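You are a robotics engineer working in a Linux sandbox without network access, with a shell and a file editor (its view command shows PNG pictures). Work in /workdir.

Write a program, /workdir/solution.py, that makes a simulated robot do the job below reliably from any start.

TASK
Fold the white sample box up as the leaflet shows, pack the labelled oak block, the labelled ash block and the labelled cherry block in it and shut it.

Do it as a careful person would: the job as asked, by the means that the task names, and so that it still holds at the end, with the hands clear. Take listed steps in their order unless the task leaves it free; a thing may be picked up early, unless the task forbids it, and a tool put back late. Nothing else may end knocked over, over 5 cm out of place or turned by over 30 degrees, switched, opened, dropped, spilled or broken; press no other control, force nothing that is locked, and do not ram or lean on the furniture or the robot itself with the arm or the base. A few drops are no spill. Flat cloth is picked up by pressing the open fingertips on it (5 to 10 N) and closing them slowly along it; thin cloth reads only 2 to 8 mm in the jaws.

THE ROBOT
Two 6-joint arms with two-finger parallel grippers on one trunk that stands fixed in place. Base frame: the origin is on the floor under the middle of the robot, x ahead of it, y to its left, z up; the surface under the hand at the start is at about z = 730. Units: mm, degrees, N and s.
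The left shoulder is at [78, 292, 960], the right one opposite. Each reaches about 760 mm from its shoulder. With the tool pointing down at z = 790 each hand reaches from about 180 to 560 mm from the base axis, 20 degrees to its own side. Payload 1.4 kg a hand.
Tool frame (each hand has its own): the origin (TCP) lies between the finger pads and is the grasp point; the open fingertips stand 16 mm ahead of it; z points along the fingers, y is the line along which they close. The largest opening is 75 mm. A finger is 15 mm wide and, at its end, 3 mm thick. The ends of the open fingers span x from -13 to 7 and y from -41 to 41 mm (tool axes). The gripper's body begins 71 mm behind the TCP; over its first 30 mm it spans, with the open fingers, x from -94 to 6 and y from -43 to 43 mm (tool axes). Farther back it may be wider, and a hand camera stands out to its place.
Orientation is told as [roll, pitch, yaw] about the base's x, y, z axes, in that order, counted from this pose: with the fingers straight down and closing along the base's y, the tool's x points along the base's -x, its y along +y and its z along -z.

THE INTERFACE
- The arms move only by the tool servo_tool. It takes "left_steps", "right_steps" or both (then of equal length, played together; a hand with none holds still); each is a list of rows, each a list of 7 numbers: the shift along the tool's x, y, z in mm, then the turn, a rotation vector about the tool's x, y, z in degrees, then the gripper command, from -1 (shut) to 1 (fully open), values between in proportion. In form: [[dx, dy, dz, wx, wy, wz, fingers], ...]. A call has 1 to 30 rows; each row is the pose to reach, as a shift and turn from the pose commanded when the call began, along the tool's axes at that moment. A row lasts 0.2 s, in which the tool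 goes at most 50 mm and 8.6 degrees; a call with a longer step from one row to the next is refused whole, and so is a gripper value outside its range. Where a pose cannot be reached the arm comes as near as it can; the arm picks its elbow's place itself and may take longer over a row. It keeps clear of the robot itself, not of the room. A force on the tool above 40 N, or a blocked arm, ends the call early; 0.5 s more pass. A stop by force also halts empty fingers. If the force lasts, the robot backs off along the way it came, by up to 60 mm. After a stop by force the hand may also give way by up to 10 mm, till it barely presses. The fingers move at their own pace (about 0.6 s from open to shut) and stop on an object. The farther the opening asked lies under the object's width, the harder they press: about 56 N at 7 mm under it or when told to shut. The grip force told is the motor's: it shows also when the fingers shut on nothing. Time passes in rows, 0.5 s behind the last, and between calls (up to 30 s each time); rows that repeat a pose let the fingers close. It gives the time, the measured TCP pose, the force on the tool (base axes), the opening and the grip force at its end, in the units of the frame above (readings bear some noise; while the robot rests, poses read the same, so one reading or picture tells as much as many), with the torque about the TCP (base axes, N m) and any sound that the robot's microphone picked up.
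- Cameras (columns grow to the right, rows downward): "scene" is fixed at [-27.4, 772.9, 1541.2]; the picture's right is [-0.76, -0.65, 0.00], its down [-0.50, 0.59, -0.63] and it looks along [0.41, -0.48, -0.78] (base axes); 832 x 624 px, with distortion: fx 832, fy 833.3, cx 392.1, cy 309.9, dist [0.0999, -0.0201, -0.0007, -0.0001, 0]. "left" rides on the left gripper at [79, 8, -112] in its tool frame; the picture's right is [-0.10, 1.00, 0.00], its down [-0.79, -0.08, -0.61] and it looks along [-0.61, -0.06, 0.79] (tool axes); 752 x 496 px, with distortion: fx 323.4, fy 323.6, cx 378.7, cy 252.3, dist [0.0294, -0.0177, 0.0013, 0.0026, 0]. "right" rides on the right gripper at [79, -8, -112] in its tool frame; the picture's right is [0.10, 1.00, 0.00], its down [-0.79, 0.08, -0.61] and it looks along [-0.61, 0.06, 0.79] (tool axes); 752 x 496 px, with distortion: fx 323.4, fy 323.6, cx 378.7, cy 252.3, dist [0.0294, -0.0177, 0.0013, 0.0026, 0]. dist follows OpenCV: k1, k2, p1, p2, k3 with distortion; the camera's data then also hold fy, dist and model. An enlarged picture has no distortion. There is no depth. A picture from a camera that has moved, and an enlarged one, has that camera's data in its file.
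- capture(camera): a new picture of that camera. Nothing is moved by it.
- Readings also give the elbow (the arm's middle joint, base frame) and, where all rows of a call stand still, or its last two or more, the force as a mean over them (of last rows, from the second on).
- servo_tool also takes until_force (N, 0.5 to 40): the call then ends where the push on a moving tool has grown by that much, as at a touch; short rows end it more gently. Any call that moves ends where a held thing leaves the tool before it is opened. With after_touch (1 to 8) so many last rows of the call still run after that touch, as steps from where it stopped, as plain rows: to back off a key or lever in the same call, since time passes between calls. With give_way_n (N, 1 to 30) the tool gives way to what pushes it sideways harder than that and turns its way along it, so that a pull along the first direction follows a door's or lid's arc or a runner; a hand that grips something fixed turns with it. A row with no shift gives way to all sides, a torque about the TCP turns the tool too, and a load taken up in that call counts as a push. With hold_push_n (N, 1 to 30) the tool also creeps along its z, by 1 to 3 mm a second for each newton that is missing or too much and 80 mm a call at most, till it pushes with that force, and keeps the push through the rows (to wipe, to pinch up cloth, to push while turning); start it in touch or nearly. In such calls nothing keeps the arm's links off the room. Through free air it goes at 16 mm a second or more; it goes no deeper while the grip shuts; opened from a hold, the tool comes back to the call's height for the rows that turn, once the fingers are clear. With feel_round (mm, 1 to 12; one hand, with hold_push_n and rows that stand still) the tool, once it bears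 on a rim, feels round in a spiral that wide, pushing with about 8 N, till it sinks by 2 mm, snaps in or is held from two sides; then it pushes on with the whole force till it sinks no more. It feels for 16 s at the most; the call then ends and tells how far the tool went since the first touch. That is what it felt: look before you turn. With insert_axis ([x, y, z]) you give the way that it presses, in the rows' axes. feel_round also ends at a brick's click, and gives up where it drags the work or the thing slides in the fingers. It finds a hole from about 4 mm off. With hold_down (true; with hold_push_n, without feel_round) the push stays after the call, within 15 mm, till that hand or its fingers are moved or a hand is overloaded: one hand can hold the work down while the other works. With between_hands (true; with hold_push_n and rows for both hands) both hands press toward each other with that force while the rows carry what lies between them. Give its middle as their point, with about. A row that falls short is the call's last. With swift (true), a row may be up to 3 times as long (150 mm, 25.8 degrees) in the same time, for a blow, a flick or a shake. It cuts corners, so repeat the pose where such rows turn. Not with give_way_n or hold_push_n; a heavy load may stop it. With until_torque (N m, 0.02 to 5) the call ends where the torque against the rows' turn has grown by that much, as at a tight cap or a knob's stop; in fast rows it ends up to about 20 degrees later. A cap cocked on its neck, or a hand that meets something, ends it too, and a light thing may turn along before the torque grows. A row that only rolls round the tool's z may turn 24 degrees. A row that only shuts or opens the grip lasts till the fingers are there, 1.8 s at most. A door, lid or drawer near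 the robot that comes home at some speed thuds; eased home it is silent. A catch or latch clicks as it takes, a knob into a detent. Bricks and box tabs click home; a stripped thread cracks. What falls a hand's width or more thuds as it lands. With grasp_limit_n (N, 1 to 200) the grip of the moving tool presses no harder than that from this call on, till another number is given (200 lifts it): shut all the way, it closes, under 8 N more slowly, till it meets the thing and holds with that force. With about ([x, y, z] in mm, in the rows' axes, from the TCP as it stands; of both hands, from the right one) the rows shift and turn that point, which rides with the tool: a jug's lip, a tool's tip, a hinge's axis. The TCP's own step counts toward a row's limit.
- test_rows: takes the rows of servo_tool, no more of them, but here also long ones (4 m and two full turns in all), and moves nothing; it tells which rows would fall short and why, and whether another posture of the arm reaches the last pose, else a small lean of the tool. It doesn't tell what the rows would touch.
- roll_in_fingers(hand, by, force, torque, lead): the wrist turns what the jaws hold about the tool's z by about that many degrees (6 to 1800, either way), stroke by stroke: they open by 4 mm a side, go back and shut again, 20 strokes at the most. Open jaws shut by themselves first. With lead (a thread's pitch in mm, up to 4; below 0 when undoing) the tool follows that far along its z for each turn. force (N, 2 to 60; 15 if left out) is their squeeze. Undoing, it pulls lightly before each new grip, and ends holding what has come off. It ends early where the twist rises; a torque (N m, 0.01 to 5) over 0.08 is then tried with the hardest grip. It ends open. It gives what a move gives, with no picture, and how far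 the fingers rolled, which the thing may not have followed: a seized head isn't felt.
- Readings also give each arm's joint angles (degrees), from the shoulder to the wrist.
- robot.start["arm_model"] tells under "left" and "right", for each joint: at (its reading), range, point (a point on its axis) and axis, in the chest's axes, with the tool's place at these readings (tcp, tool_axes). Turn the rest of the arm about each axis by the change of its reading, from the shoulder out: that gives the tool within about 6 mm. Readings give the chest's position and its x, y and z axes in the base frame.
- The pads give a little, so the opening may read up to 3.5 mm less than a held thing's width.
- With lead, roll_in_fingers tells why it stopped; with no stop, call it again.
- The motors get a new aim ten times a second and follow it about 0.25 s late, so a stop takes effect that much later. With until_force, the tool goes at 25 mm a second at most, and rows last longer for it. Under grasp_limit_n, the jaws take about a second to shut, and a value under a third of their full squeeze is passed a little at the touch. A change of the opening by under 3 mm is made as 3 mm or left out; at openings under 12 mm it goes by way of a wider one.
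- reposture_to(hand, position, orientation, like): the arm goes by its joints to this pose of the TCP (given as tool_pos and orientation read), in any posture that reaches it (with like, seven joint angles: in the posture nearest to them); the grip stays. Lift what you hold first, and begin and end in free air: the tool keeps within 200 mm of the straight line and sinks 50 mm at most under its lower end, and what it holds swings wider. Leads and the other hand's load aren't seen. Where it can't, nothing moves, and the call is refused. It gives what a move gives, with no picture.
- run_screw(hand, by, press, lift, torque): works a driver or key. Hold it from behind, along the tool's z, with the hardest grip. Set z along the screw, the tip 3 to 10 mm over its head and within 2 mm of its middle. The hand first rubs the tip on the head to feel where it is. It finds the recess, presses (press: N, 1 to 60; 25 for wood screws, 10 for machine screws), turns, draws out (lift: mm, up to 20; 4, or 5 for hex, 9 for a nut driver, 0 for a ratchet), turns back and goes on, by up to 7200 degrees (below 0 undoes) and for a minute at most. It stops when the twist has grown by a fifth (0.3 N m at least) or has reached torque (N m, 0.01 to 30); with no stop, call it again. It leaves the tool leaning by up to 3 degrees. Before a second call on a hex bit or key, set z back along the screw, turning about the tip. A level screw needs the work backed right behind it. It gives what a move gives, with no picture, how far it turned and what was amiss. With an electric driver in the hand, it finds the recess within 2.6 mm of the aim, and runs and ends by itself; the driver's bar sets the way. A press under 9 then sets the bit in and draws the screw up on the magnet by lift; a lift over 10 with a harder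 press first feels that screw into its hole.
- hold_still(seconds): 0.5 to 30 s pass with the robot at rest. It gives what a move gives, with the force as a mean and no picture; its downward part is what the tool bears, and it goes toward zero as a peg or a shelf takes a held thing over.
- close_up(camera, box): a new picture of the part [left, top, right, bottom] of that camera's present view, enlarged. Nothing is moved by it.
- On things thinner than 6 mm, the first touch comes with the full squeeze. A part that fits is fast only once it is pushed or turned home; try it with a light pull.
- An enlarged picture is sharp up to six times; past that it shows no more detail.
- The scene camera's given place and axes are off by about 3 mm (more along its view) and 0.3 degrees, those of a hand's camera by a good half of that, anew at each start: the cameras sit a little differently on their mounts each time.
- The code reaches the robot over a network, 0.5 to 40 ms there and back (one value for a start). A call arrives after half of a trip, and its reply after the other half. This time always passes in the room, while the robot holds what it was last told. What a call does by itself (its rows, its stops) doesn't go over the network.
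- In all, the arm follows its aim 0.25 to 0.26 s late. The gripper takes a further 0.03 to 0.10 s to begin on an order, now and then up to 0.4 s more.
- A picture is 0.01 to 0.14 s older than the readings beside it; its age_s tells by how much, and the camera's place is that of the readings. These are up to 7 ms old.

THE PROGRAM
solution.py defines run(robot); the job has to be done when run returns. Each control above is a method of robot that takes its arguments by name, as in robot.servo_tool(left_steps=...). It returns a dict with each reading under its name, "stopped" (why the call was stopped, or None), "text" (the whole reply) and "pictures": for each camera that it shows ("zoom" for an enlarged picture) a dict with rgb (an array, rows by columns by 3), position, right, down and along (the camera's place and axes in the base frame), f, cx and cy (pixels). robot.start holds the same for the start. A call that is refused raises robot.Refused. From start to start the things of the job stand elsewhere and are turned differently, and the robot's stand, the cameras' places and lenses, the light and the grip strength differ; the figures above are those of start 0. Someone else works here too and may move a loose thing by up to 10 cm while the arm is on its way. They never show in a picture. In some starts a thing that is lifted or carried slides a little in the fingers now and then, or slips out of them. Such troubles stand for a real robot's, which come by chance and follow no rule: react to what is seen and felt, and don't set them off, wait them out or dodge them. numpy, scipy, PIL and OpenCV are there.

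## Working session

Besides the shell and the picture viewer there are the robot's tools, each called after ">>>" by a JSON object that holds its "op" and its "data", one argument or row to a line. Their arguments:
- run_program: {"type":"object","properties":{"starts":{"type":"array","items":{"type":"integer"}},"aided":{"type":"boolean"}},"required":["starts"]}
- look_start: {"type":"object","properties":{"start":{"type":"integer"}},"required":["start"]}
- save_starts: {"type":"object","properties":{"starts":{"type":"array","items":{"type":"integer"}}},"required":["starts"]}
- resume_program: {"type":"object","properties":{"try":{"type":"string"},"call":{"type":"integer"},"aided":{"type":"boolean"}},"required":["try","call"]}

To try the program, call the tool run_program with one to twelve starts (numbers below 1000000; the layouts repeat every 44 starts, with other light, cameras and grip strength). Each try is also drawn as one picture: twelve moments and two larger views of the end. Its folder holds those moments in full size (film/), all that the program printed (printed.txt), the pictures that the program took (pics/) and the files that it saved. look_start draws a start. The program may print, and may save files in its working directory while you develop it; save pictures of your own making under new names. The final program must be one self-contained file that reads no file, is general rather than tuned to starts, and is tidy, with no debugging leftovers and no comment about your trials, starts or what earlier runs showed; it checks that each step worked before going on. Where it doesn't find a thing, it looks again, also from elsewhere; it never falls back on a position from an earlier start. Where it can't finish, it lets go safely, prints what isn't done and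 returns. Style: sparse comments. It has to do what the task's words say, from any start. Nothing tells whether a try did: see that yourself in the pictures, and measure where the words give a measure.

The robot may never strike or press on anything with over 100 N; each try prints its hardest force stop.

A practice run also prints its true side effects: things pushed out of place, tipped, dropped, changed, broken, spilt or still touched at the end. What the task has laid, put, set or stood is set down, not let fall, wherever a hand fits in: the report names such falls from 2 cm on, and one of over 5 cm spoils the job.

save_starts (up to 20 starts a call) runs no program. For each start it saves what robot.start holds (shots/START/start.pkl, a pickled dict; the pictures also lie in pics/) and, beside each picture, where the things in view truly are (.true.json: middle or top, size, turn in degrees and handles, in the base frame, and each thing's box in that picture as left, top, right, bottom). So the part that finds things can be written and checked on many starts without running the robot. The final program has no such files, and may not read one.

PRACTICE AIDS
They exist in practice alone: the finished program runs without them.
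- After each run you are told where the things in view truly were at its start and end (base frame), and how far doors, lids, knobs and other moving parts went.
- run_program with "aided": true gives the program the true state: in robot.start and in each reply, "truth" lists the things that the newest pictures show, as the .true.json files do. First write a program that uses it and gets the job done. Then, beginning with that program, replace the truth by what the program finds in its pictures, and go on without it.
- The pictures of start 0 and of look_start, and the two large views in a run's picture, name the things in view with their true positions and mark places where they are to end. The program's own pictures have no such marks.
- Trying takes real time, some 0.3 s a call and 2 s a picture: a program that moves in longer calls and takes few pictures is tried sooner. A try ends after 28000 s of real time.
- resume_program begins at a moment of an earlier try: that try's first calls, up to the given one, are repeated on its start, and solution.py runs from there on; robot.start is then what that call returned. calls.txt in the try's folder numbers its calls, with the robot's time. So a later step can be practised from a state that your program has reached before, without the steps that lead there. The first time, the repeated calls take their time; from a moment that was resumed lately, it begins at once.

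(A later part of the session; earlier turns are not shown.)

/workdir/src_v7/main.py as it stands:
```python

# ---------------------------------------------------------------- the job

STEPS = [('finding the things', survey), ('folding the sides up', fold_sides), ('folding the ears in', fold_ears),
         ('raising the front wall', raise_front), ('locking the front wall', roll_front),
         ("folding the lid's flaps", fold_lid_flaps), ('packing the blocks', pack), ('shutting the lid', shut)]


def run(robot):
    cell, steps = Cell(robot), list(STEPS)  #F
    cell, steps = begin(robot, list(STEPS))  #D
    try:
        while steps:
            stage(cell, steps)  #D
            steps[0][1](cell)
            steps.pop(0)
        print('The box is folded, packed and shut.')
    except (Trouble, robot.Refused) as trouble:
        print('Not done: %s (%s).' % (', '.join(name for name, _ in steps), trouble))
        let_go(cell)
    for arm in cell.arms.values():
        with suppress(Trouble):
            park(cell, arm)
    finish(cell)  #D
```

```bash
cd /workdir; wc -l src/*.py; cat tools/mk.sh; cat tools/ed.py; grep -n "def \|^class " src/lid.py src/place.py src/find.py src/main.py
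```

```text
   198 src/cell.py
   359 src/core.py
    84 src/dbg.py
    94 src/dev0.py
    39 src/dev1.py
    91 src/find.py
   619 src/fold.py
   265 src/lid.py
    24 src/main.py
    80 src/model.py
   217 src/pack.py
   373 src/place.py
   187 src/plan.py
   359 src/see.py
  2989 total
#!/bin/bash
# mk.sh ['python lines appended']  : dev build;   mk.sh final : final build (lines ending #D dropped, #F kept)
cd /workdir; F="src/core.py src/model.py src/plan.py src/see.py src/find.py src/cell.py src/place.py src/fold.py src/pack.py src/lid.py src/main.py"
if [ "$1" = final ]; then cat $F | grep -v '#D$' | sed 's/  #F$//' > solution.py
else (cat $F | grep -v '#F$'; cat src/dbg.py; echo "$1") > solution.py; fi
python3 -m py_compile solution.py
def sub(path, old, new, count=1):
    s=open('/workdir/src/'+path).read()
    assert s.count(old)>=1, (path, old)
    assert count!=1 or s.count(old)==1, (path, old, s.count(old))
    open('/workdir/src/'+path,'w').write(s.replace(old,new))
def between(path, a, b, new):
    s=open('/workdir/src/'+path).read()
    assert s.count(a)==1, (path, a, s.count(a))
    i=s.index(a); j=s.index(b,i) if b else len(s)
    open('/workdir/src/'+path,'w').write(s[:i]+new+s[j:])
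src/lid.py:9:def lid_angles(slope):
src/lid.py:14:def lid_frame(slope):
src/lid.py:19:def lid_slope(cell):
src/lid.py:23:def front_holds(cell, slope, during=slice(None)):
src/lid.py:29:class LidWork(Work):
src/lid.py:32:    def perform(self, hold):
src/lid.py:45:    def free_front(self):
src/lid.py:51:class Lift(LidWork):
src/lid.py:54:    def __init__(self, cell, arm, side, splay):
src/lid.py:58:    def grasped(self, slope, opening=0.0):
src/lid.py:64:    def outline(self):
src/lid.py:68:    def run(self):
src/lid.py:84:class Poke(Work):
src/lid.py:88:    def __init__(self, cell, arm, side, lean):
src/lid.py:92:    def beside(self, slope, off=0.0, squeeze=0.0):
src/lid.py:99:    def outline(self):
src/lid.py:103:def tuck_props():
src/lid.py:111:class Push(LidWork):
src/lid.py:115:    def __init__(self, cell, arm, side, lean):
src/lid.py:119:    def behind(self, slope, off=34.0, squeeze=0.0, push=1.3, gap=0.0, tilt=TILT):
src/lid.py:130:    def atop(self, slope, push):
src/lid.py:134:    def first_slope(self):
src/lid.py:137:    def outline(self):
src/lid.py:143:    def perform(self, hold, prop):
src/lid.py:147:    def together(self, *steps):
src/lid.py:152:    def run(self):
src/lid.py:172:    def lag(self, aim):
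src/lid.py:175:    def press_home(self, start, prop):
src/lid.py:177:        def propping(slope, gap):
src/lid.py:203:class Press(Push):
src/lid.py:206:    def outline(self):
src/lid.py:209:    def perform(self, prop):
src/lid.py:216:class Shutting:
src/lid.py:219:    def __init__(self, cell):
src/lid.py:226:    def rate(self, box):
src/lid.py:239:def blocks_in_sight(cell):
src/lid.py:243:def shut(cell):
src/place.py:8:class Work:
src/place.py:12:    def __init__(self, cell, arm, *manner):
src/place.py:15:    def strain(self, spots):
src/place.py:19:    def perform(self, hold=None):
src/place.py:35:    def frame(self):
src/place.py:38:    def go(self, *aims, **options):
src/place.py:41:    def row(self, aim):
src/place.py:45:    def follow(self, *aims):
src/place.py:48:    def come(self):
src/place.py:52:    def sight(self):
src/place.py:59:    def blame(self):
src/place.py:64:    def stand(self, aim, press, sideways=NONE):
src/place.py:69:    def touch(self, aim, press=7.0):
src/place.py:76:    def step_off(self, aim, height):
src/place.py:79:    def where(self, at):
src/place.py:83:def footholds(spots, opening, leans=(-15, 0, 15, 25, 35, 42)):
src/place.py:88:def capped(margin):
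src/place.py:92:class Holds:
src/place.py:95:    def __init__(self, aims, press, during=slice(None), card=None, lead=102.0):
src/place.py:100:    def reachable(self, cell, box, arm):
src/place.py:110:    def best(self, reachable, work, own, ahead, card, ceiling, floor):
src/place.py:127:def standing_on(spots, press):
src/place.py:131:class Job:
src/place.py:134:    def __init__(self, cell, works, moving=(), sweep=(), *holds):
src/place.py:141:    def rate_works(self, box):
src/place.py:155:    def rate(self, box, only=None):
src/place.py:174:class Both:
src/place.py:177:    def __init__(self, first, second):
src/place.py:180:    def rate(self, box):
src/place.py:185:def fits(cell, box, points):
src/place.py:192:def better_place(cell, job, least):
src/place.py:218:def standing(cell):
src/place.py:222:def best_on_way(cell, job, goal):
src/place.py:231:class Wall(Work):
src/place.py:234:    def __init__(self, cell, arm, name, along, flip, lean):
src/place.py:240:    def ways(cls, cell, name, leans):
src/place.py:244:    def aim(self, angle=90.0, opening=1.0):
src/place.py:247:    def astride(self, height):
src/place.py:252:    def outline(self):
src/place.py:255:    def take(self):
src/place.py:263:    def leave(self):
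src/place.py:269:    def run(self):
src/place.py:274:def gripping(cell, name):
src/place.py:278:def carry(cell, goal):
src/place.py:298:class Slide(Work):
src/place.py:302:    def __init__(self, cell, arm, hold):
src/place.py:306:    def outline(self):
src/place.py:310:def slide(cell, goal):
src/place.py:326:def let_go(cell):
src/place.py:339:def attempt(cell, action, *worked):
src/place.py:352:def arrange(cell, job, least=8.0):
src/place.py:370:def perform(cell, job, worked, least=4.0):
src/find.py:8:def find_leaflet(views):
src/find.py:17:def leaflet_block(frame, width=215):
src/find.py:21:def top_view(view, points):
src/find.py:28:def find_table_edge(cell, views):
src/find.py:46:def colour_at(view, frame, xs, ys):
src/find.py:51:def block_under(view, label, misfit):
src/find.py:53:    def median(frame, xs, ys):
src/find.py:56:    def step(frame):
src/find.py:69:def find_blocks(view, middle, span, height):
src/find.py:85:def distinct(blocks):
src/main.py:9:def run(robot):
```

```bash
cd /workdir; cat src/lid.py; cat src/main.py
```

```text
# ---------------------------------------------------------------- the lid

TUCKED = {'wing+': 88.0, 'wing-': 88.0, 'back ear+': 90.0, 'back ear-': 90.0}
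# The lid's slopes at which the wings are folded in, are inside the walls, and the tuck comes to the front wall.
FOLDING, INSIDE, ENTERING = 116, 154, 164


def lid_angles(slope):
    back = min(90.0, max(0.6 * slope, slope - 13))
    return {'back': back, 'lid': slope - back}


def lid_frame(slope):
    """From axes on the lid's outer face (u, away from its hinge, inward) to box axes."""
    return panel_frames(lid_angles(slope))['lid'] @ T(p=(0, 134.7, 0))


def lid_slope(cell):
    return cell.angles['back'] + cell.angles['lid']


def front_holds(cell, slope, during=slice(None)):
    grasps = [Aim(placed((u, -83.2, 42), leaning(heading, lean), NONE), NONE, NONE, 28.0)
              for u in (-55, -25, 0, 25, 55) for heading in (0, 180) for lean in (-24, -12, 0, 15, 30, 45)]
    return Holds(grasps, 5.0, during, card_points({**cell.angles, **lid_angles(slope)}, family('back') + ['side+', 'side-']))


class LidWork(Work):
    """While the lid goes up, the other hand grasps the front wall, or the box would tip."""

    def perform(self, hold):
        cell = self.cell
        self.holder, self.hold = Work(cell, cell.other(self.arm)), hold
        bring_both(cell, self.arm, moved(cell.box, self.outline()[0]), moved(cell.box, lifted(hold, 45)))
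        glance(cell, self.holder.arm)
        self.holder.go(lifted(hold, 25), lifted(hold, 0), step=15, ease=True)
        self.holder.arm.grip(0.0, grasp_limit_n=40)
        self.holder.go(pressing(hold, 5)._replace(opening=0.0), hold=2)
        if not 5 < self.holder.arm.read('opening') < 15:
            raise Trouble('the front wall is not in the jaws')
        self.sight()
        self.run()

    def free_front(self):
        self.holder.go(lifted(self.hold, 0)._replace(opening=0.0))
        self.holder.go(lifted(self.hold, 0), hold=1)
        self.holder.go(lifted(self.hold, 32), moved(T(p=vec(0, -90, 0)), lifted(self.hold, 40)))


class Lift(LidWork):
    """Takes the lid up by a wing, which turns between the pads, till it stays ajar."""

    def __init__(self, cell, arm, side, splay):
        super().__init__(cell, arm, side, splay)
        self.side, self.splay, self.cost = side, splay, abs(20 - splay) / 5

    def grasped(self, slope, opening=0.0):
        lid = lid_frame(slope)
        wing = lid @ T(rv((0, self.side * self.splay, 0)), (self.side * 92.2, 95, 1.5))
        R = wing[:3, :3] @ rv((-0.75 * slope - 6, 0, 0)) @ leaning(-90, 0)
        return Aim(placed(apply(wing, (0, 0, 30)), R, NONE), NONE, NONE, opening)

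    def outline(self):
        start = self.grasped(max(0, lid_slope(self.cell)), 68)
        return [start._replace(pose=backed(start.pose, 45)), start, self.grasped(45), self.grasped(90)]

    def run(self):
        start = max(0, lid_slope(self.cell))
        self.arm.settle()
        self.go(self.grasped(start, 68), step=12, ease=True)
        self.arm.grip(0.0, hold=1, grasp_limit_n=30)
        self.arm.grip(0.0, hold=3, grasp_limit_n=14)
        told(self, 'wing')  #D
        if self.arm.read('opening') < 1.2:
            raise Trouble('the wing is not in the jaws')
        self.go(*map(self.grasped, np.linspace(start, 90, 19)[1:]), hold=12)
        told(self, 'up', 'scene')  #D
        loose = self.grasped(45, 40)
        self.go(*map(self.grasped, (78, 66, 55, 45)), loose, loose, loose._replace(pose=backed(loose.pose, 60)))
        self.free_front()


class Poke(Work):
    """Lays the straight sides of both fingers on the other wing, one at its crease, and folds it in."""
    WIDTH = 22.0

    def __init__(self, cell, arm, side, lean):
        super().__init__(cell, arm, side, lean)
        self.side, self.lean = side, lean

    def beside(self, slope, off=0.0, squeeze=0.0):
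        lid = lid_frame(slope)
        R = rv(lid[:3, 1] * self.side * -16) @ rv((self.lean * (slope / 150) ** 2, 0, 0)) @ leaning(90 - 90 * self.side, 0)
        at = vec(7, np.sign(R[:, 1] @ lid[:3, 2]) * self.WIDTH / 2, 16)
        tip = apply(lid, (self.side * (85.5 + off), 98, 29))
        return Aim(placed(tip, R, at), vec(-self.side * squeeze, 0, 0), at, self.WIDTH)

    def outline(self):
        return [self.beside(FOLDING, 45), self.beside(150, 25), self.beside(FOLDING, 0, 8), self.beside(150, 0, 8)]


def tuck_props():
    """Shut jaws that keep the tuck bent in, for the lid at ENTERING."""
    turns = [(90 + swing, lean) for swing in (-30, 0, 30) for lean in (40, 55)]
    turns += [(swing - 90, lean) for swing in (-30, 0, 30) for lean in (-25, -40)]
    aims = [Aim(placed(apply(lid_frame(ENTERING), (u, 158, 16)), leaning(*turn)), NONE, TIP, 0.0) for u in (15, 45) for turn in turns]
    return Holds(aims, 1.0, slice(-1, None), card_points(LATCHED, ['front', 'side+', 'side-']))


class Push(LidWork):
    """The inner fingertip pushes the lid over from behind; the outer pad is there to fold a wing in."""
    WIDTH, TILT = 74.0, 22.0

    def __init__(self, cell, arm, side, lean):
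        super().__init__(cell, arm, side, lean)
        self.side, self.lean, self.poke = side, lean, None

    def behind(self, slope, off=34.0, squeeze=0.0, push=1.3, gap=0.0, tilt=TILT):
        lid = lid_frame(slope)
        along, inward = lid[:3, 1], lid[:3, 2]
        lean = np.interp(slope, (40, 110), (-24, self.lean))
        R = rv(along * self.side * np.interp(slope, (68, FOLDING), (0, -tilt))) @ rv((lean, 0, 0)) @ leaning(90, 0)
        at = vec(7, -self.side * np.sign(R[0, 1]) * self.WIDTH / 2, 16)
        corner = apply(lid, (self.side * (14 + off), 163.5, 0))
        depth = np.interp(slope, (20, FOLDING), (40, 52))
        tip = corner + depth * (R[:, 2] if slope < 90 + lean else -along) + vec(0, gap, 0)
        return Aim(placed(tip, R, at), push * inward - vec(self.side * squeeze, 0, 0), at, self.WIDTH)

    def atop(self, slope, push):
        """With the outer finger clear above the side wall."""
        return self.behind(slope, 12, 0, push, tilt=-6)

    def first_slope(self):
        return float(np.clip(lid_slope(self.cell) - 10, 18, 100))

    def outline(self):
        first = self.first_slope()
        start = self.behind(first, gap=22, push=0)
        return [lifted(start, 60), start, *(self.behind(max(first, slope)) for slope in (60, 95, FOLDING)),
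                self.behind(FOLDING, 0, 8, 0), self.behind(150, 0, 8, 0), self.atop(INSIDE, 1), self.atop(180, 5)]

    def perform(self, hold, prop):
        super().perform(hold)
        self.press_home(INSIDE, prop)

    def together(self, *steps):
        """Both hands go through (slope, this hand's distance, the other's distance, squeeze, tilt) in step."""
        self.arm.send([{**self.row(self.behind(slope, own, squeeze, tilt=tilt)), **self.poke.row(self.poke.beside(slope, other, squeeze))}
                       for slope, own, other, squeeze, tilt in steps])

    def run(self):
        cell, poke, first, tilt = self.cell, self.poke, self.first_slope(), self.TILT
        self.go(self.behind(first, gap=22, push=0), step=12)
        self.go(*[self.behind(slope, push=min(1.3, slope / 40)) for slope in np.arange(FOLDING, first, -4.8)[::-1]], step=25)
        told(self, 'over', 'scene')  #D
        self.free_front()
        cell.angles.update(lid_angles(FOLDING))
        poke.arm.opening = poke.WIDTH
        travel(cell, poke.arm, cell.box @ poke.outline()[0].pose)
        poke.arm.settle()
        poke.go(poke.beside(FOLDING, 30), step=8)
        self.together(*[(FOLDING, max(0, 34 - 5 * i), max(0, 30 - 4.4 * i), np.clip(1.3 * (i - 2), 0, 8), tilt) for i in range(1, 13)])
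        told(self, 'squeezed', 'scene')  #D
        self.together(*[(slope, 0, 0, 8, tilt) for slope in range(FOLDING + 2, INSIDE + 1, 2)])
        told(self, 'inside', 'scene')  #D
        self.together(*[(INSIDE, off, off, squeeze, tilt) for off, squeeze in ((0, 6), (2, 4), (5, 2), (9, 0))],
                      *[(INSIDE, 12, off, 0, turn) for off, turn in np.linspace((14, tilt - 3), (26, -6), 7)])
        told(self, 'loose', 'scene')  #D
        poke.go(moved(T(p=vec(0, -90, 30)), poke.beside(INSIDE, 45)))

    def lag(self, aim):
        return self.where(aim.at)[2] - apply(aim.pose, aim.at)[2]

    def press_home(self, start, prop):
        """The other hand guides the tuck past the front wall."""
        def propping(slope, gap):
            return moved(T(p=(0, -gap, 0)) @ lid_frame(slope) @ inv(lid_frame(ENTERING)), prop._replace(force=NONE))
        cell, guide = self.cell, Work(self.cell, self.cell.other(self.arm))
        cell.angles.update(TUCKED, **lid_angles(start))
        cell.locked.update(TUCKED)
        guide.arm.opening = prop.opening
        travel(cell, guide.arm, guide.frame() @ propping(start, 32).pose)
        guide.arm.settle()
        guide.go(propping(start, 10), propping(start, 0), step=4, hold=1)
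        told(self, 'propped', 'scene')  #D
        self.arm.send([{**self.row(self.atop(slope, 4)), **guide.row(propping(slope, 0))}
                       for slope in np.linspace(start, max(start, 171), 14)])
        told(self, 'entered', 'scene')  #D
        guide.go(propping(171, 30), step=10)
        for slope, push in ((174, 6), (177, 8), (180, 10), (181, 13)):
            aim = self.atop(slope, push)
            self.go(aim, step=3, hold=3)
            note('   lag %.1f' % self.lag(aim))  #D
            if self.lag(aim) > 11:
                break
        cell.wait(4)
        told(self, 'pressed', 'scene')  #D
        self.go(*[lifted(self.atop(slope, 0), height) for height in (4, 20, 70)], step=5)
        cell.angles.update(lid_angles(179))


class Press(Push):
    """For a lid that has stuck with its wings inside."""

    def outline(self):
        return [lifted(self.atop(min(lid_slope(self.cell), 172), 0), 40), self.atop(180, 8)]

    def perform(self, prop):
        start = min(lid_slope(self.cell), 172)
        self.come()
        self.stand(self.atop(start, 0), 0)
        self.press_home(start, prop)


class Shutting:
    """One hand pushes the lid over and folds the near wing in, the other folds the far wing in."""

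    def __init__(self, cell):
        left, right = cell.arms.values()
        self.cell, self.pokes = cell, [Poke(cell, right, 1, lean) for lean in (30, 45, 58, 70)]
        self.pushes = Job(cell, [Push(cell, left, -1, lean) for lean in (-36, -24, -12, 0)], family('back'), [],
                          front_holds(cell, FOLDING, slice(5)), tuck_props())
        self.outlines = [stacked(poke.outline()) for poke in self.pokes]

    def rate(self, box):
        options = []
        pokes = [(poke, *loaded(self.cell, poke.arm, moved(box, outline))) for poke, outline in zip(self.pokes, self.outlines)]
        for score, push, _, ahead in self.pushes.rate_works(box):
            for poke, margin, led, _ in pokes:
                clear = min(margin.min(), *(between(ahead[[i - 2]], led[[i]])[0] for i in (-2, -1)))
                options.append((min(score, capped(clear)), push, poke))
        score, push, poke = max(options, key=lambda option: option[0])
        push.poke = poke
        choice = Choice(score, push, ()) if score < -10 else self.pushes.rate(box, only=push)
        return choice._replace(score=min(score, choice.score))


def blocks_in_sight(cell):
    return scout(cell, cell.arms['right'], cell.box[:3, 3] + 20 * UP, radius=90)


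def shut(cell):
    left, moving = cell.arms['left'], family('back')
    cell.failures.clear()
    for _ in range(8):
        if lid_slope(cell) < 20:
            lifting = Job(cell, [Lift(cell, left, side, splay) for side in (1, -1) for splay in (8, 16, 24)], moving,
                          [lid_angles(slope) for slope in (45, 90)], front_holds(cell, 90))
            perform(cell, lifting, ['back', 'lid'], 2.0)
        elif lid_slope(cell) < 145:
            perform(cell, Shutting(cell), ['back', 'lid'], 2.0)
        else:
            presses = [Press(cell, left, side, lean) for side in (-1, 1) for lean in (-36, -24, -12, 0)]
            perform(cell, Job(cell, presses, moving, [], tuck_props()), ['back', 'lid'], -99.0)
        if lid_slope(cell) > 177:
            cell.wait(8)
            check(cell, 'back', 'lid')
        if lid_slope(cell) > 177 and not blocks_in_sight(cell):
            return
        if 'wing+' in cell.locked and not 145 < lid_slope(cell) < 177:
            cell.locked -= set(TUCKED)
            check(cell, *moving)
        cell.failures[cell.chosen] += 1
    raise Trouble('the lid stays ajar')

# ---------------------------------------------------------------- the job

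STEPS = [('finding the things', survey), ('folding the sides up', fold_sides), ('folding the ears in', fold_ears),
         ('raising the front wall', raise_front), ('locking the front wall', roll_front),
         ("folding the lid's flaps", fold_lid_flaps), ('packing the blocks', pack), ('shutting the lid', shut)]


def run(robot):
    cell, steps = Cell(robot), list(STEPS)  #F
    cell, steps = begin(robot, list(STEPS))  #D
    try:
        while steps:
            stage(cell, steps)  #D
            steps[0][1](cell)
            steps.pop(0)
        print('The box is folded, packed and shut.')
    except (Trouble, robot.Refused) as trouble:
        print('Not done: %s (%s).' % (', '.join(name for name, _ in steps), trouble))
        let_go(cell)
    for arm in cell.arms.values():
        with suppress(Trouble):
            park(cell, arm)
    finish(cell)  #D
```

```bash
cd /workdir; cat src/place.py; cat src/find.py
```

```text
# ---------------------------------------------------------------- placing and holding the box

Choice = namedtuple('Choice', 'score work holds')
HOLD_WIDTH = 30.0


class Work:
    """One way for one hand to do a job on the box. Its aims are in box axes."""
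    cost = 0.0

    def __init__(self, cell, arm, *manner):
        self.cell, self.arm, self.fix, self.key = cell, arm, np.eye(4), (type(self), arm, *manner)

    def strain(self, spots):
        """What it costs to have the box held at these spots."""
        return 0.0

    def perform(self, hold=None):
        """Runs the work; with a hold, the other hand presses the box down meanwhile."""
        cell, holder = self.cell, Work(self.cell, self.cell.other(self.arm))
        if hold is None:
            self.come()
            return self.run()
        bring_both(cell, self.arm, moved(cell.box, self.outline()[0]), moved(cell.box, lifted(hold, 25)))
        glance(cell, holder.arm)
        holder.touch(hold, -hold.force[2])
        holder.go(pressing(hold, -hold.force[2]))
        self.sight()
        self.arm.brace = holder.arm, moved(cell.box, pressing(hold, -hold.force[2]))
        self.run()
        self.arm.brace = None
        holder.step_off(hold, 30)

    def frame(self):
        return T(p=UP * self.arm.floor) @ self.cell.box @ self.fix

    def go(self, *aims, **options):
        self.arm.move(*[moved(self.frame(), aim) for aim in aims], **options)

    def row(self, aim):
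        self.arm.opening = aim.opening
        return self.arm.row(moved(self.frame(), aim))

    def follow(self, *aims):
        self.arm.follow([moved(self.frame(), aim) for aim in aims], step=8)

    def come(self):
        bring(self.cell, self.arm, *[moved(self.cell.box, aim) for aim in self.outline()])
        glance(self.cell, self.arm)

    def sight(self):
        """Corrects this hand's aims by what its camera sees while the other hand has the box."""
        box = self.cell.box
        with suppress(Trouble):
            glance(self.cell, self.arm)
        self.fix, self.cell.box = inv(box) @ self.cell.box, box

    def blame(self):
        """What it costs that this way, or ways like it, have failed."""
        return sum(6 * count * np.mean([a == b for a, b in zip(key, self.key)]) ** 3
                   for key, count in self.cell.failures.items() if key[:2] == self.key[:2])

    def stand(self, aim, press, sideways=NONE):
        self.go(lifted(aim, 8), step=15, ease=True)
        self.arm.settle()
        self.go(lifted(aim, 0), *(pressing(aim, n) for n in (2, 4, 8) if n < press), pressing(aim, press, sideways), step=3)

    def touch(self, aim, press=7.0):
        """Stands on the aim, and learns from what is felt how this arm's heights are off."""
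        self.stand(aim, press)
        error = self.where(aim.at)[2] - apply(pressing(aim, press).pose, aim.at)[2]
        self.arm.floor = np.clip(self.arm.floor + np.clip(error, -6, 6), -9, 9)
        note('   touch', self.arm.hand, round(error, 1), round(self.arm.floor, 1))  #D

    def step_off(self, aim, height):
        self.go(pressing(aim, 3), lifted(aim, 4), lifted(aim, height), step=15)

    def where(self, at):
        return apply(inv(self.frame()) @ self.arm.pose(), at)


def footholds(spots, opening, leans=(-15, 0, 15, 25, 35, 42)):
    return [Aim(placed((*spot, CARD), leaning(heading, lean), sole(lean)), NONE, sole(lean), opening)
            for spot in spots for heading in range(-180, 180, 15) for lean in leans]


def capped(margin):
    return np.minimum(margin, 25) + 0.05 * margin


class Holds:
    """The aims at which the other hand may press on the box while the work is at these points of its outline."""

    def __init__(self, aims, press, during=slice(None), card=None, lead=102.0):
        self.aims, self.press, self.during, self.card, self.lead = aims, press, during, card, lead
        self.stack = stacked([pressing(aim, 1.0) for aim in aims])
        self.spots = np.array([apply(aim.pose, aim.at) for aim in aims])

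    def reachable(self, cell, box, arm):
        aims = moved(box, self.stack._replace(force=self.stack.force * self.press))
        near = np.flatnonzero(arm.kin.inverse(aims.pose)[1] > 0)
        aims = Aim(*(column[near] for column in aims))
        press = self.press * np.minimum(1, self.lead / loaded(cell, arm, aims)[2])
        margin, led, _ = loaded(cell, arm, aims._replace(force=aims.force * press[:, None] / self.press))
        cost = 5 * np.arccos(-aims.pose[:, 2, 2].clip(-1, 1)) + self.press / 30 * (self.press - press)
        good = np.flatnonzero(margin > 0)
        return near[good], margin[good], cost[good], press[good], balls(arm, aims.pose[good], aims.opening[good]), led[good]

    def best(self, reachable, work, own, ahead, card, ceiling, floor):
        index, margin, cost, press, centres, led = reachable
        best, own, ahead = (floor, None), own[self.during], ahead[self.during]
        if not len(index):
            return best
        margin = np.minimum(margin, between(centres, own) - 8)
        cost = cost + (work.strain(self.spots[index]) if self.card is None else 0)
        for i in np.argsort(cost - capped(margin))[:60]:
            if min(ceiling, capped(margin[i]) - cost[i]) <= best[0]:
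                break
            m = min(margin[i], 2 * apart(centres[i:i + 1], card)[0],
                    between(np.array([led[i], centres[i], centres[i] + 28 * UP]), np.r_[own, ahead]).min() - 4)
            if min(ceiling, capped(m) - cost[i]) > best[0]:
                best = min(ceiling, capped(m) - cost[i]), self.aims[index[i]]._replace(force=-UP * press[i])
        return best


def standing_on(spots, press):
    return Holds(footholds(spots, HOLD_WIDTH), press)


class Job:
    """The ways of doing one job, and what the other hand has to do meanwhile."""

    def __init__(self, cell, works, moving=(), sweep=(), *holds):
        self.cell, self.works, self.holds = cell, works, holds
        self.outlines = {arm: stacked([aim for work in works if work.arm is arm for aim in work.outline()])
                         for arm in {work.arm for work in works}}
        self.still = card_points(cell.angles, [name for name in PANELS if name not in moving])
        self.swept = np.concatenate([self.still] + [card_points({**cell.angles, **angles}, moving) for angles in sweep])

    def rate_works(self, box):
        rated = []
        for arm, outline in self.outlines.items():
            works = [work for work in self.works if work.arm is arm]
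            aims = moved(box, outline)
            margin, led, lead = loaded(self.cell, arm, aims)
            centres = balls(arm, aims.pose, aims.opening)
            margin = np.minimum(margin, (125 - lead) / 2).reshape(len(works), -1).min(1)
            for work, m, own, ahead in zip(works, margin, np.split(centres, len(works)), np.split(led, len(works))):
                if m > 0:
                    m = min(m, 3 * apart(own, apply(box, self.still)).min() + 10)
                rated.append((capped(m) - work.cost - work.blame(), work, own, ahead))
        return sorted(rated, key=lambda item: -item[0])

    def rate(self, box, only=None):
        best, reachable = Choice(-99.0, None, ()), {}
        for score, work, own, ahead in self.rate_works(box)[:16]:
            if score <= best.score or only not in (None, work):
                continue
            other, chosen = self.cell.other(work.arm), []
            for holds in self.holds:
                if (holds, other) not in reachable:
                    reachable[holds, other] = holds.reachable(self.cell, box, other)
                card = apply(box, self.swept if holds.card is None else holds.card)
                score, hold = holds.best(reachable[holds, other], work, own, ahead, card, score, best.score)
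                if hold is None:
                    break
                chosen.append(hold)
            else:
                best = Choice(score, work, chosen)
        return best


class Both:
    """A job that is to be done where the next one has room too."""

    def __init__(self, first, second):
        self.first, self.second = first, second

    def rate(self, box):
        choice = self.first.rate(box)
        return choice if choice.score < -10 else choice._replace(score=min(choice.score, self.second.rate(box).score))


def fits(cell, box, points):
    """By how much the box at that place clears the leaflet and the board, and stays on the table."""
    points = apply(box, points)
    margins = [outside(apply(inv(frame), points), low, high).min() for frame, low, high in cell.obstacles.values()]
    return min(margins + [apply(box, (0, 50, 0))[0] - cell.table_edge - 50])


def better_place(cell, job, least):
    """The nearest place for the box where the job has room to spare."""
    points = card_points(cell.angles, above=-9)[:-1:3]
    here = vec(*cell.box[:2, 3], yaw_of(cell.box))
    yaws = range(-36, 37, 9) if standing(cell) else here[2:]
    grid = np.array([(x, y, yaw) for x in range(330, 520, 15) for y in range(0, 300, 25) for yaw in yaws], float)
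    grid = grid[np.argsort(np.linalg.norm((grid - here) * (1, 0.6, 2.2), axis=1))]
    best, tried = (least, None), []
    for place in grid:
        box = flat_pose(*place)
        margin = fits(cell, box, points)
        if margin < 12 or any(np.abs((place - p) / (16, 26, 10)).max() < 1 and s < -25 for p, s in tried):
            continue
        if min(fits(cell, blend(cell.box, box, share), points) for share in (0.33, 0.67)) < min(6, fits(cell, cell.box, points) - 3):
            continue
        score = job.rate(box).score
        tried.append((place, score))
        score = min(score, 1.3 * margin)
        if score > best[0]:
            best = (score, box)
        if best[1] is not None and best[0] > 21 - len(tried) / 12 or len(tried) > 200:
            break
    note('   searched', len(tried), round(best[0]), best[1] is not None and (best[1][:2, 3], round(yaw_of(best[1]))))  #D
    return best[1]


def standing(cell):
    return [name for name in ('side+', 'side-') if cell.angles[name] > 50]


def best_on_way(cell, job, goal):
    """Of the job's ways, the one with most room while the box goes to the goal."""
    scores = {}
    for share in (0, 0.5, 1):
        for score, work, *_ in job.rate_works(blend(cell.box, goal, share)):
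            scores[work] = min(score, scores.get(work, 99))
    return max(scores.items(), key=lambda item: item[1])


class Wall(Work):
    """Grasps a side wall from above, and leaves it as upright as it will stay."""

    def __init__(self, cell, arm, name, along, flip, lean):
        super().__init__(cell, arm, along, flip, lean)
        self.name, self.side, self.cost = name, np.sign(PANELS[name][1][0]), abs(lean) / 8 + abs(along) / 20
        self.grasp = placed((self.side * 96.5, along, 26 if cell.locked else 19), leaning(90 * flip, lean), sole(lean))

    @classmethod
    def ways(cls, cell, name, leans):
        return [cls(cell, arm, name, along, flip, lean)
                for arm in cell.arms.values() for along in (-35, 0, 35) for flip in (1, -1) for lean in leans]

    def aim(self, angle=90.0, opening=1.0):
        return Aim(about(vec(self.side * 96.5, 0, 1.5), (0, self.side * (90 - angle), 0)) @ self.grasp, NONE, NONE, opening)

    def astride(self, height):
        splay = 47 * cos(self.cell.angles[self.name])
        opening = abs(splay) + (28 if self.cell.locked else 36)
        return moved(T(p=(self.side * splay / 2, 0, height)), self.aim(90, opening))

    def outline(self):
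        return [self.astride(55), self.astride(0)]

    def take(self):
        self.go(self.astride(36), self.astride(0), step=15, ease=True)
        self.go(self.aim(90, 14), hold=1, grasp_limit_n=200)
        self.arm.grip(0.0, grasp_limit_n=45)
        told(self, 'wall')  #D
        if self.arm.read('opening') > 8:
            raise Trouble('the jaws have not closed on the wall')

    def leave(self):
        angle = 90 if self.cell.locked else 96
        self.go(self.aim(angle), hold=1)
        self.go(self.aim(angle, 28), hold=1)
        self.go(lifted(self.aim(90, 28), 60), step=15)

    def run(self):
        self.take()
        self.leave()


def gripping(cell, name):
    return Job(cell, Wall.ways(cell, name, (-30, -15, 0, 15, 30)), [name])


def carry(cell, goal):
    """Takes the box by a standing side and slides it to the goal, or as far toward it as a hand can."""
    jobs = [gripping(cell, name) for name in standing(cell)]
    for share in (1.0, 0.6, 0.3):
        end = blend(cell.box, goal, share)
        wall, score = max((best_on_way(cell, job, end) for job in jobs), key=lambda option: option[1])
        if score > 2:
            break
    else:
        return slide(cell, goal)
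    note('  carry', wall.arm.hand, wall.name, wall.key[2:], round(score), share)  #D
    park(cell, cell.other(wall.arm))
    wall.come()
    wall.take()
    cell.box = end
    wall.go(wall.aim(), step=15, turn=4, ease=True)
    wall.arm.settle()
    wall.leave()


class Slide(Work):
    """Shifts the box under two fingertips, which can't turn it."""
    PRESS = 8.0

    def __init__(self, cell, arm, hold):
        super().__init__(cell, arm)
        self.hold, self.cost = hold, 20 + 20 * hold.pose[2, 2]

    def outline(self):
        return [lifted(self.hold, 30), pressing(self.hold, self.PRESS)]


def slide(cell, goal):
    way = goal[:3, 3] - cell.box[:3, 3]
    end, holds = T(p=1.15 * way) @ cell.box, footholds([(0, 0), (0, 40), (0, -30)], 70, (0, 15, 25, 35))
    hand, score = best_on_way(cell, Job(cell, [Slide(cell, arm, hold) for arm in cell.arms.values() for hold in holds]), end)
    note('  slide', hand.arm.hand, round(score))  #D
    if score < -3:
        raise Trouble('the box is out of reach')
    park(cell, cell.other(hand.arm))
    hand.come()
    hand.stand(hand.hold, hand.PRESS)
    cell.box = end
    hand.go(pressing(hand.hold, hand.PRESS, 2.8 * way / max(np.linalg.norm(way), 6) @ end[:3, :3]), step=12, hold=1)
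    hand.step_off(hand.hold, 60)
    cell.box = T(p=-0.15 * way) @ end


def let_go(cell):
    for arm in cell.arms.values():
        arm.brace, arm.laden = None, False
    for arm in sorted(cell.arms.values(), key=lambda arm: np.linalg.norm(arm.force)):
        if apply(arm.pose(), TIP)[2] < TABLE + 60 or apart(balls(arm, arm.pose()[None], arm.opening), cell.card()) < 5:
            with suppress(Trouble):
                arm.move(Aim(arm.pose()))
            with suppress(Trouble):
                arm.grip(75.0, hold=1, grasp_limit_n=200)
            with suppress(Trouble):
                retreat(cell, arm, 70)


def attempt(cell, action, *worked):
    """Whether the action ran through; lets go if not, and looks at what has come of it."""
    try:
        action()
        through = True
    except Trouble as trouble:
        note('TROUBLE', trouble); peek(cell)  #D
        let_go(cell)
        through = False
    check(cell, *worked)
    return through


def arrange(cell, job, least=8.0):
    """How to do the job; the box is slid elsewhere first if the arms have too little room."""
    for _ in range(5):
        choice = job.rate(cell.box)
        goal = None if choice.score >= least else better_place(cell, job, choice.score + 3)
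        if goal is None:
            break
        attempt(cell, lambda: (carry if standing(cell) else slide)(cell, goal), *standing(cell))
        least -= 1.5
    else:
        choice = job.rate(cell.box)
    if choice.score < -4 - 6 * cell.failures.total():
        raise Trouble('the arms have no room at the box')
    cell.chosen = choice.work.key
    tell(cell, choice)  #D
    return choice


def perform(cell, job, worked, least=4.0):
    checkpoint(cell)  #D
    _, work, holds = arrange(cell, job, least)
    return attempt(cell, lambda: work.perform(*holds), *worked)

# ---------------------------------------------------------------- the things round the box

SHEET = T(rv((0, 30, 0)) @ np.array([(0, 0, -1), (-1, 0, 0), (0, 1, 0)]), 3 * UP)
SHEET_OUTLINE = mirrored([(209, 0), (209, 300)])


def find_leaflet(views):
    edges = gathered(edges_of(SHEET_OUTLINE, spacing=16))
    frame, score = flat_pose(680, 180, 0), 0.0
    for span, turn, step in (((200, 300), 40, 16), (20, 6, 5)):
        M = frame @ SHEET
        frame, score = search(views, lambda eye: (apply(M, edges.points), edges.along @ M[:3, :3].T), frame, span, turn, step)
    return frame, score


def leaflet_block(frame, width=215):
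    return frame @ T(rv((0, 30, 0))), vec(-2, -width, -120), vec(200, width, 310)


def top_view(view, points):
    """The picture's colours at these points, and whether they are in sight."""
    pixels, depth = view.project(points)
    colours = cv2.remap(view.rgb, pixels.astype(np.float32), None, cv2.INTER_LINEAR).astype(np.float32)
    return colours, view.spots(points, UP)[3] > 0


def find_table_edge(cell, views):
    """How far from the robot the table begins: there wood falls off to something darker."""
    xs = np.arange(180.0, cell.box[0, 3] - 50, 3)
    points = np.stack(np.meshgrid(xs, np.arange(-350.0, 550, 6), [TABLE]), -1)[:, :, 0]
    board, *corners = cell.obstacles['board']
    bare, votes = outside(apply(inv(board), points), *corners) > 25, 0
    for view in views:
        colours, seen = top_view(view, points)
        red, blue, seen = colours[..., 0] + 8, colours[..., 2] + 8, seen & bare
        votes += (seen[:, 4:] & seen[:, :-4] & (red[:, 4:] > 1.35 * red[:, :-4]) & (red[:, 4:] > 1.25 * blue[:, 4:])).sum(0)
    return xs[votes.argmax() + 2] if votes.max() > 40 else xs[0]


Block = namedtuple('Block', 'name pose misfit')
BLOCKS = {'oak': 0.21, 'ash': 0.09, 'cherry': 0.38}  # how much redder than its label each wood is
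BLOCK, LABEL, LABEL_PLACE, BOARD = vec(110, 42, 18), vec(50, 18), 20.0, vec(140, 250, 12)


def colour_at(view, frame, xs, ys):
    colours, seen = top_view(view, apply(frame, np.stack(np.meshgrid(xs, ys, [0.0]), -1)[:, :, 0]))
    return np.log(colours[seen] + 8) if seen.any() else np.full((1, 3), np.nan)


def block_under(view, label, misfit):
    """The block that bears this label, if it is one; the label lies nearer to one end."""
    def median(frame, xs, ys):
        return np.median(colour_at(view, frame, xs, ys), 0)

    def step(frame):
        profile = np.array([median(frame, (x,), 0.7 * rim) for x in np.arange(29.0, 54, 2)])
        return np.nan_to_num(np.linalg.norm(profile[3:] - profile[:-3], axis=1), nan=0.12).max()
    paper, rim = colour_at(view, label, np.arange(-22, 23.0), np.arange(-6, 7.0)), np.arange(-20, 21.0, 2)
    white, wood = np.percentile(paper, 85, axis=0), [median(label, rim, (y, y + 2)) for y in (-16, 14)]
    tint = np.nanmean(wood + [white * np.nan], 0) - white if not np.isnan(wood).all() else NONE
    if not (tint[0] - tint[2] > 0.14 and white[1] - np.percentile(paper[:, 1], 8) > 0.35) or np.abs(wood[0] - wood[1]).max() > 0.3:
        return None
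    frame = max((label, label @ flat_pose(0, 0, 180, 0)), key=step)
    name = min(BLOCKS, key=lambda name: abs(BLOCKS[name] - tint[0] + tint[1]))
    return Block(name, frame @ T(p=(-LABEL_PLACE, 0, -BLOCK[2] / 2)), misfit)


def find_blocks(view, middle, span, height):
    """The labelled blocks whose tops are at about this height, round the middle."""
    steps = np.arange(-span, span, 0.7)
    colours, seen = top_view(view, np.stack(np.meshgrid(middle[0] + steps, middle[1] + steps, [height]), -1)[:, :, 0])
    logs = np.log(cv2.GaussianBlur(colours, (0, 0), 1.5) + 25)
    tint, found = np.where(seen, logs[..., 2] - logs[..., 0], -9), []
    for level in np.arange(-0.7, 0.25, 0.03):
        for contour in cv2.findContours((tint > level).astype(np.uint8), cv2.RETR_LIST, cv2.CHAIN_APPROX_SIMPLE)[0]:
            centre, size, yaw = cv2.minAreaRect(contour)
            misfit = np.abs(np.sort(size)[::-1] * 0.7 - LABEL).sum() + 30 * (1 - cv2.contourArea(contour) / (np.prod(size) + 1))
            if misfit < 12:
                label = flat_pose(*(middle[:2] - span + 0.7 * vec(*centre)), yaw + 90 * (size[1] > size[0]), height)
                found.append(block_under(view, label, misfit))
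    return distinct(filter(None, found))


def distinct(blocks):
    kept = []
    for block in sorted(blocks, key=lambda block: block.misfit):
        labels = [apply(other.pose, (LABEL_PLACE, 0, 0)) for other in kept]
        if all(np.linalg.norm(apply(block.pose, (LABEL_PLACE, 0, 0)) - label) > 30 for label in labels):
            kept.append(block)
    return kept
```

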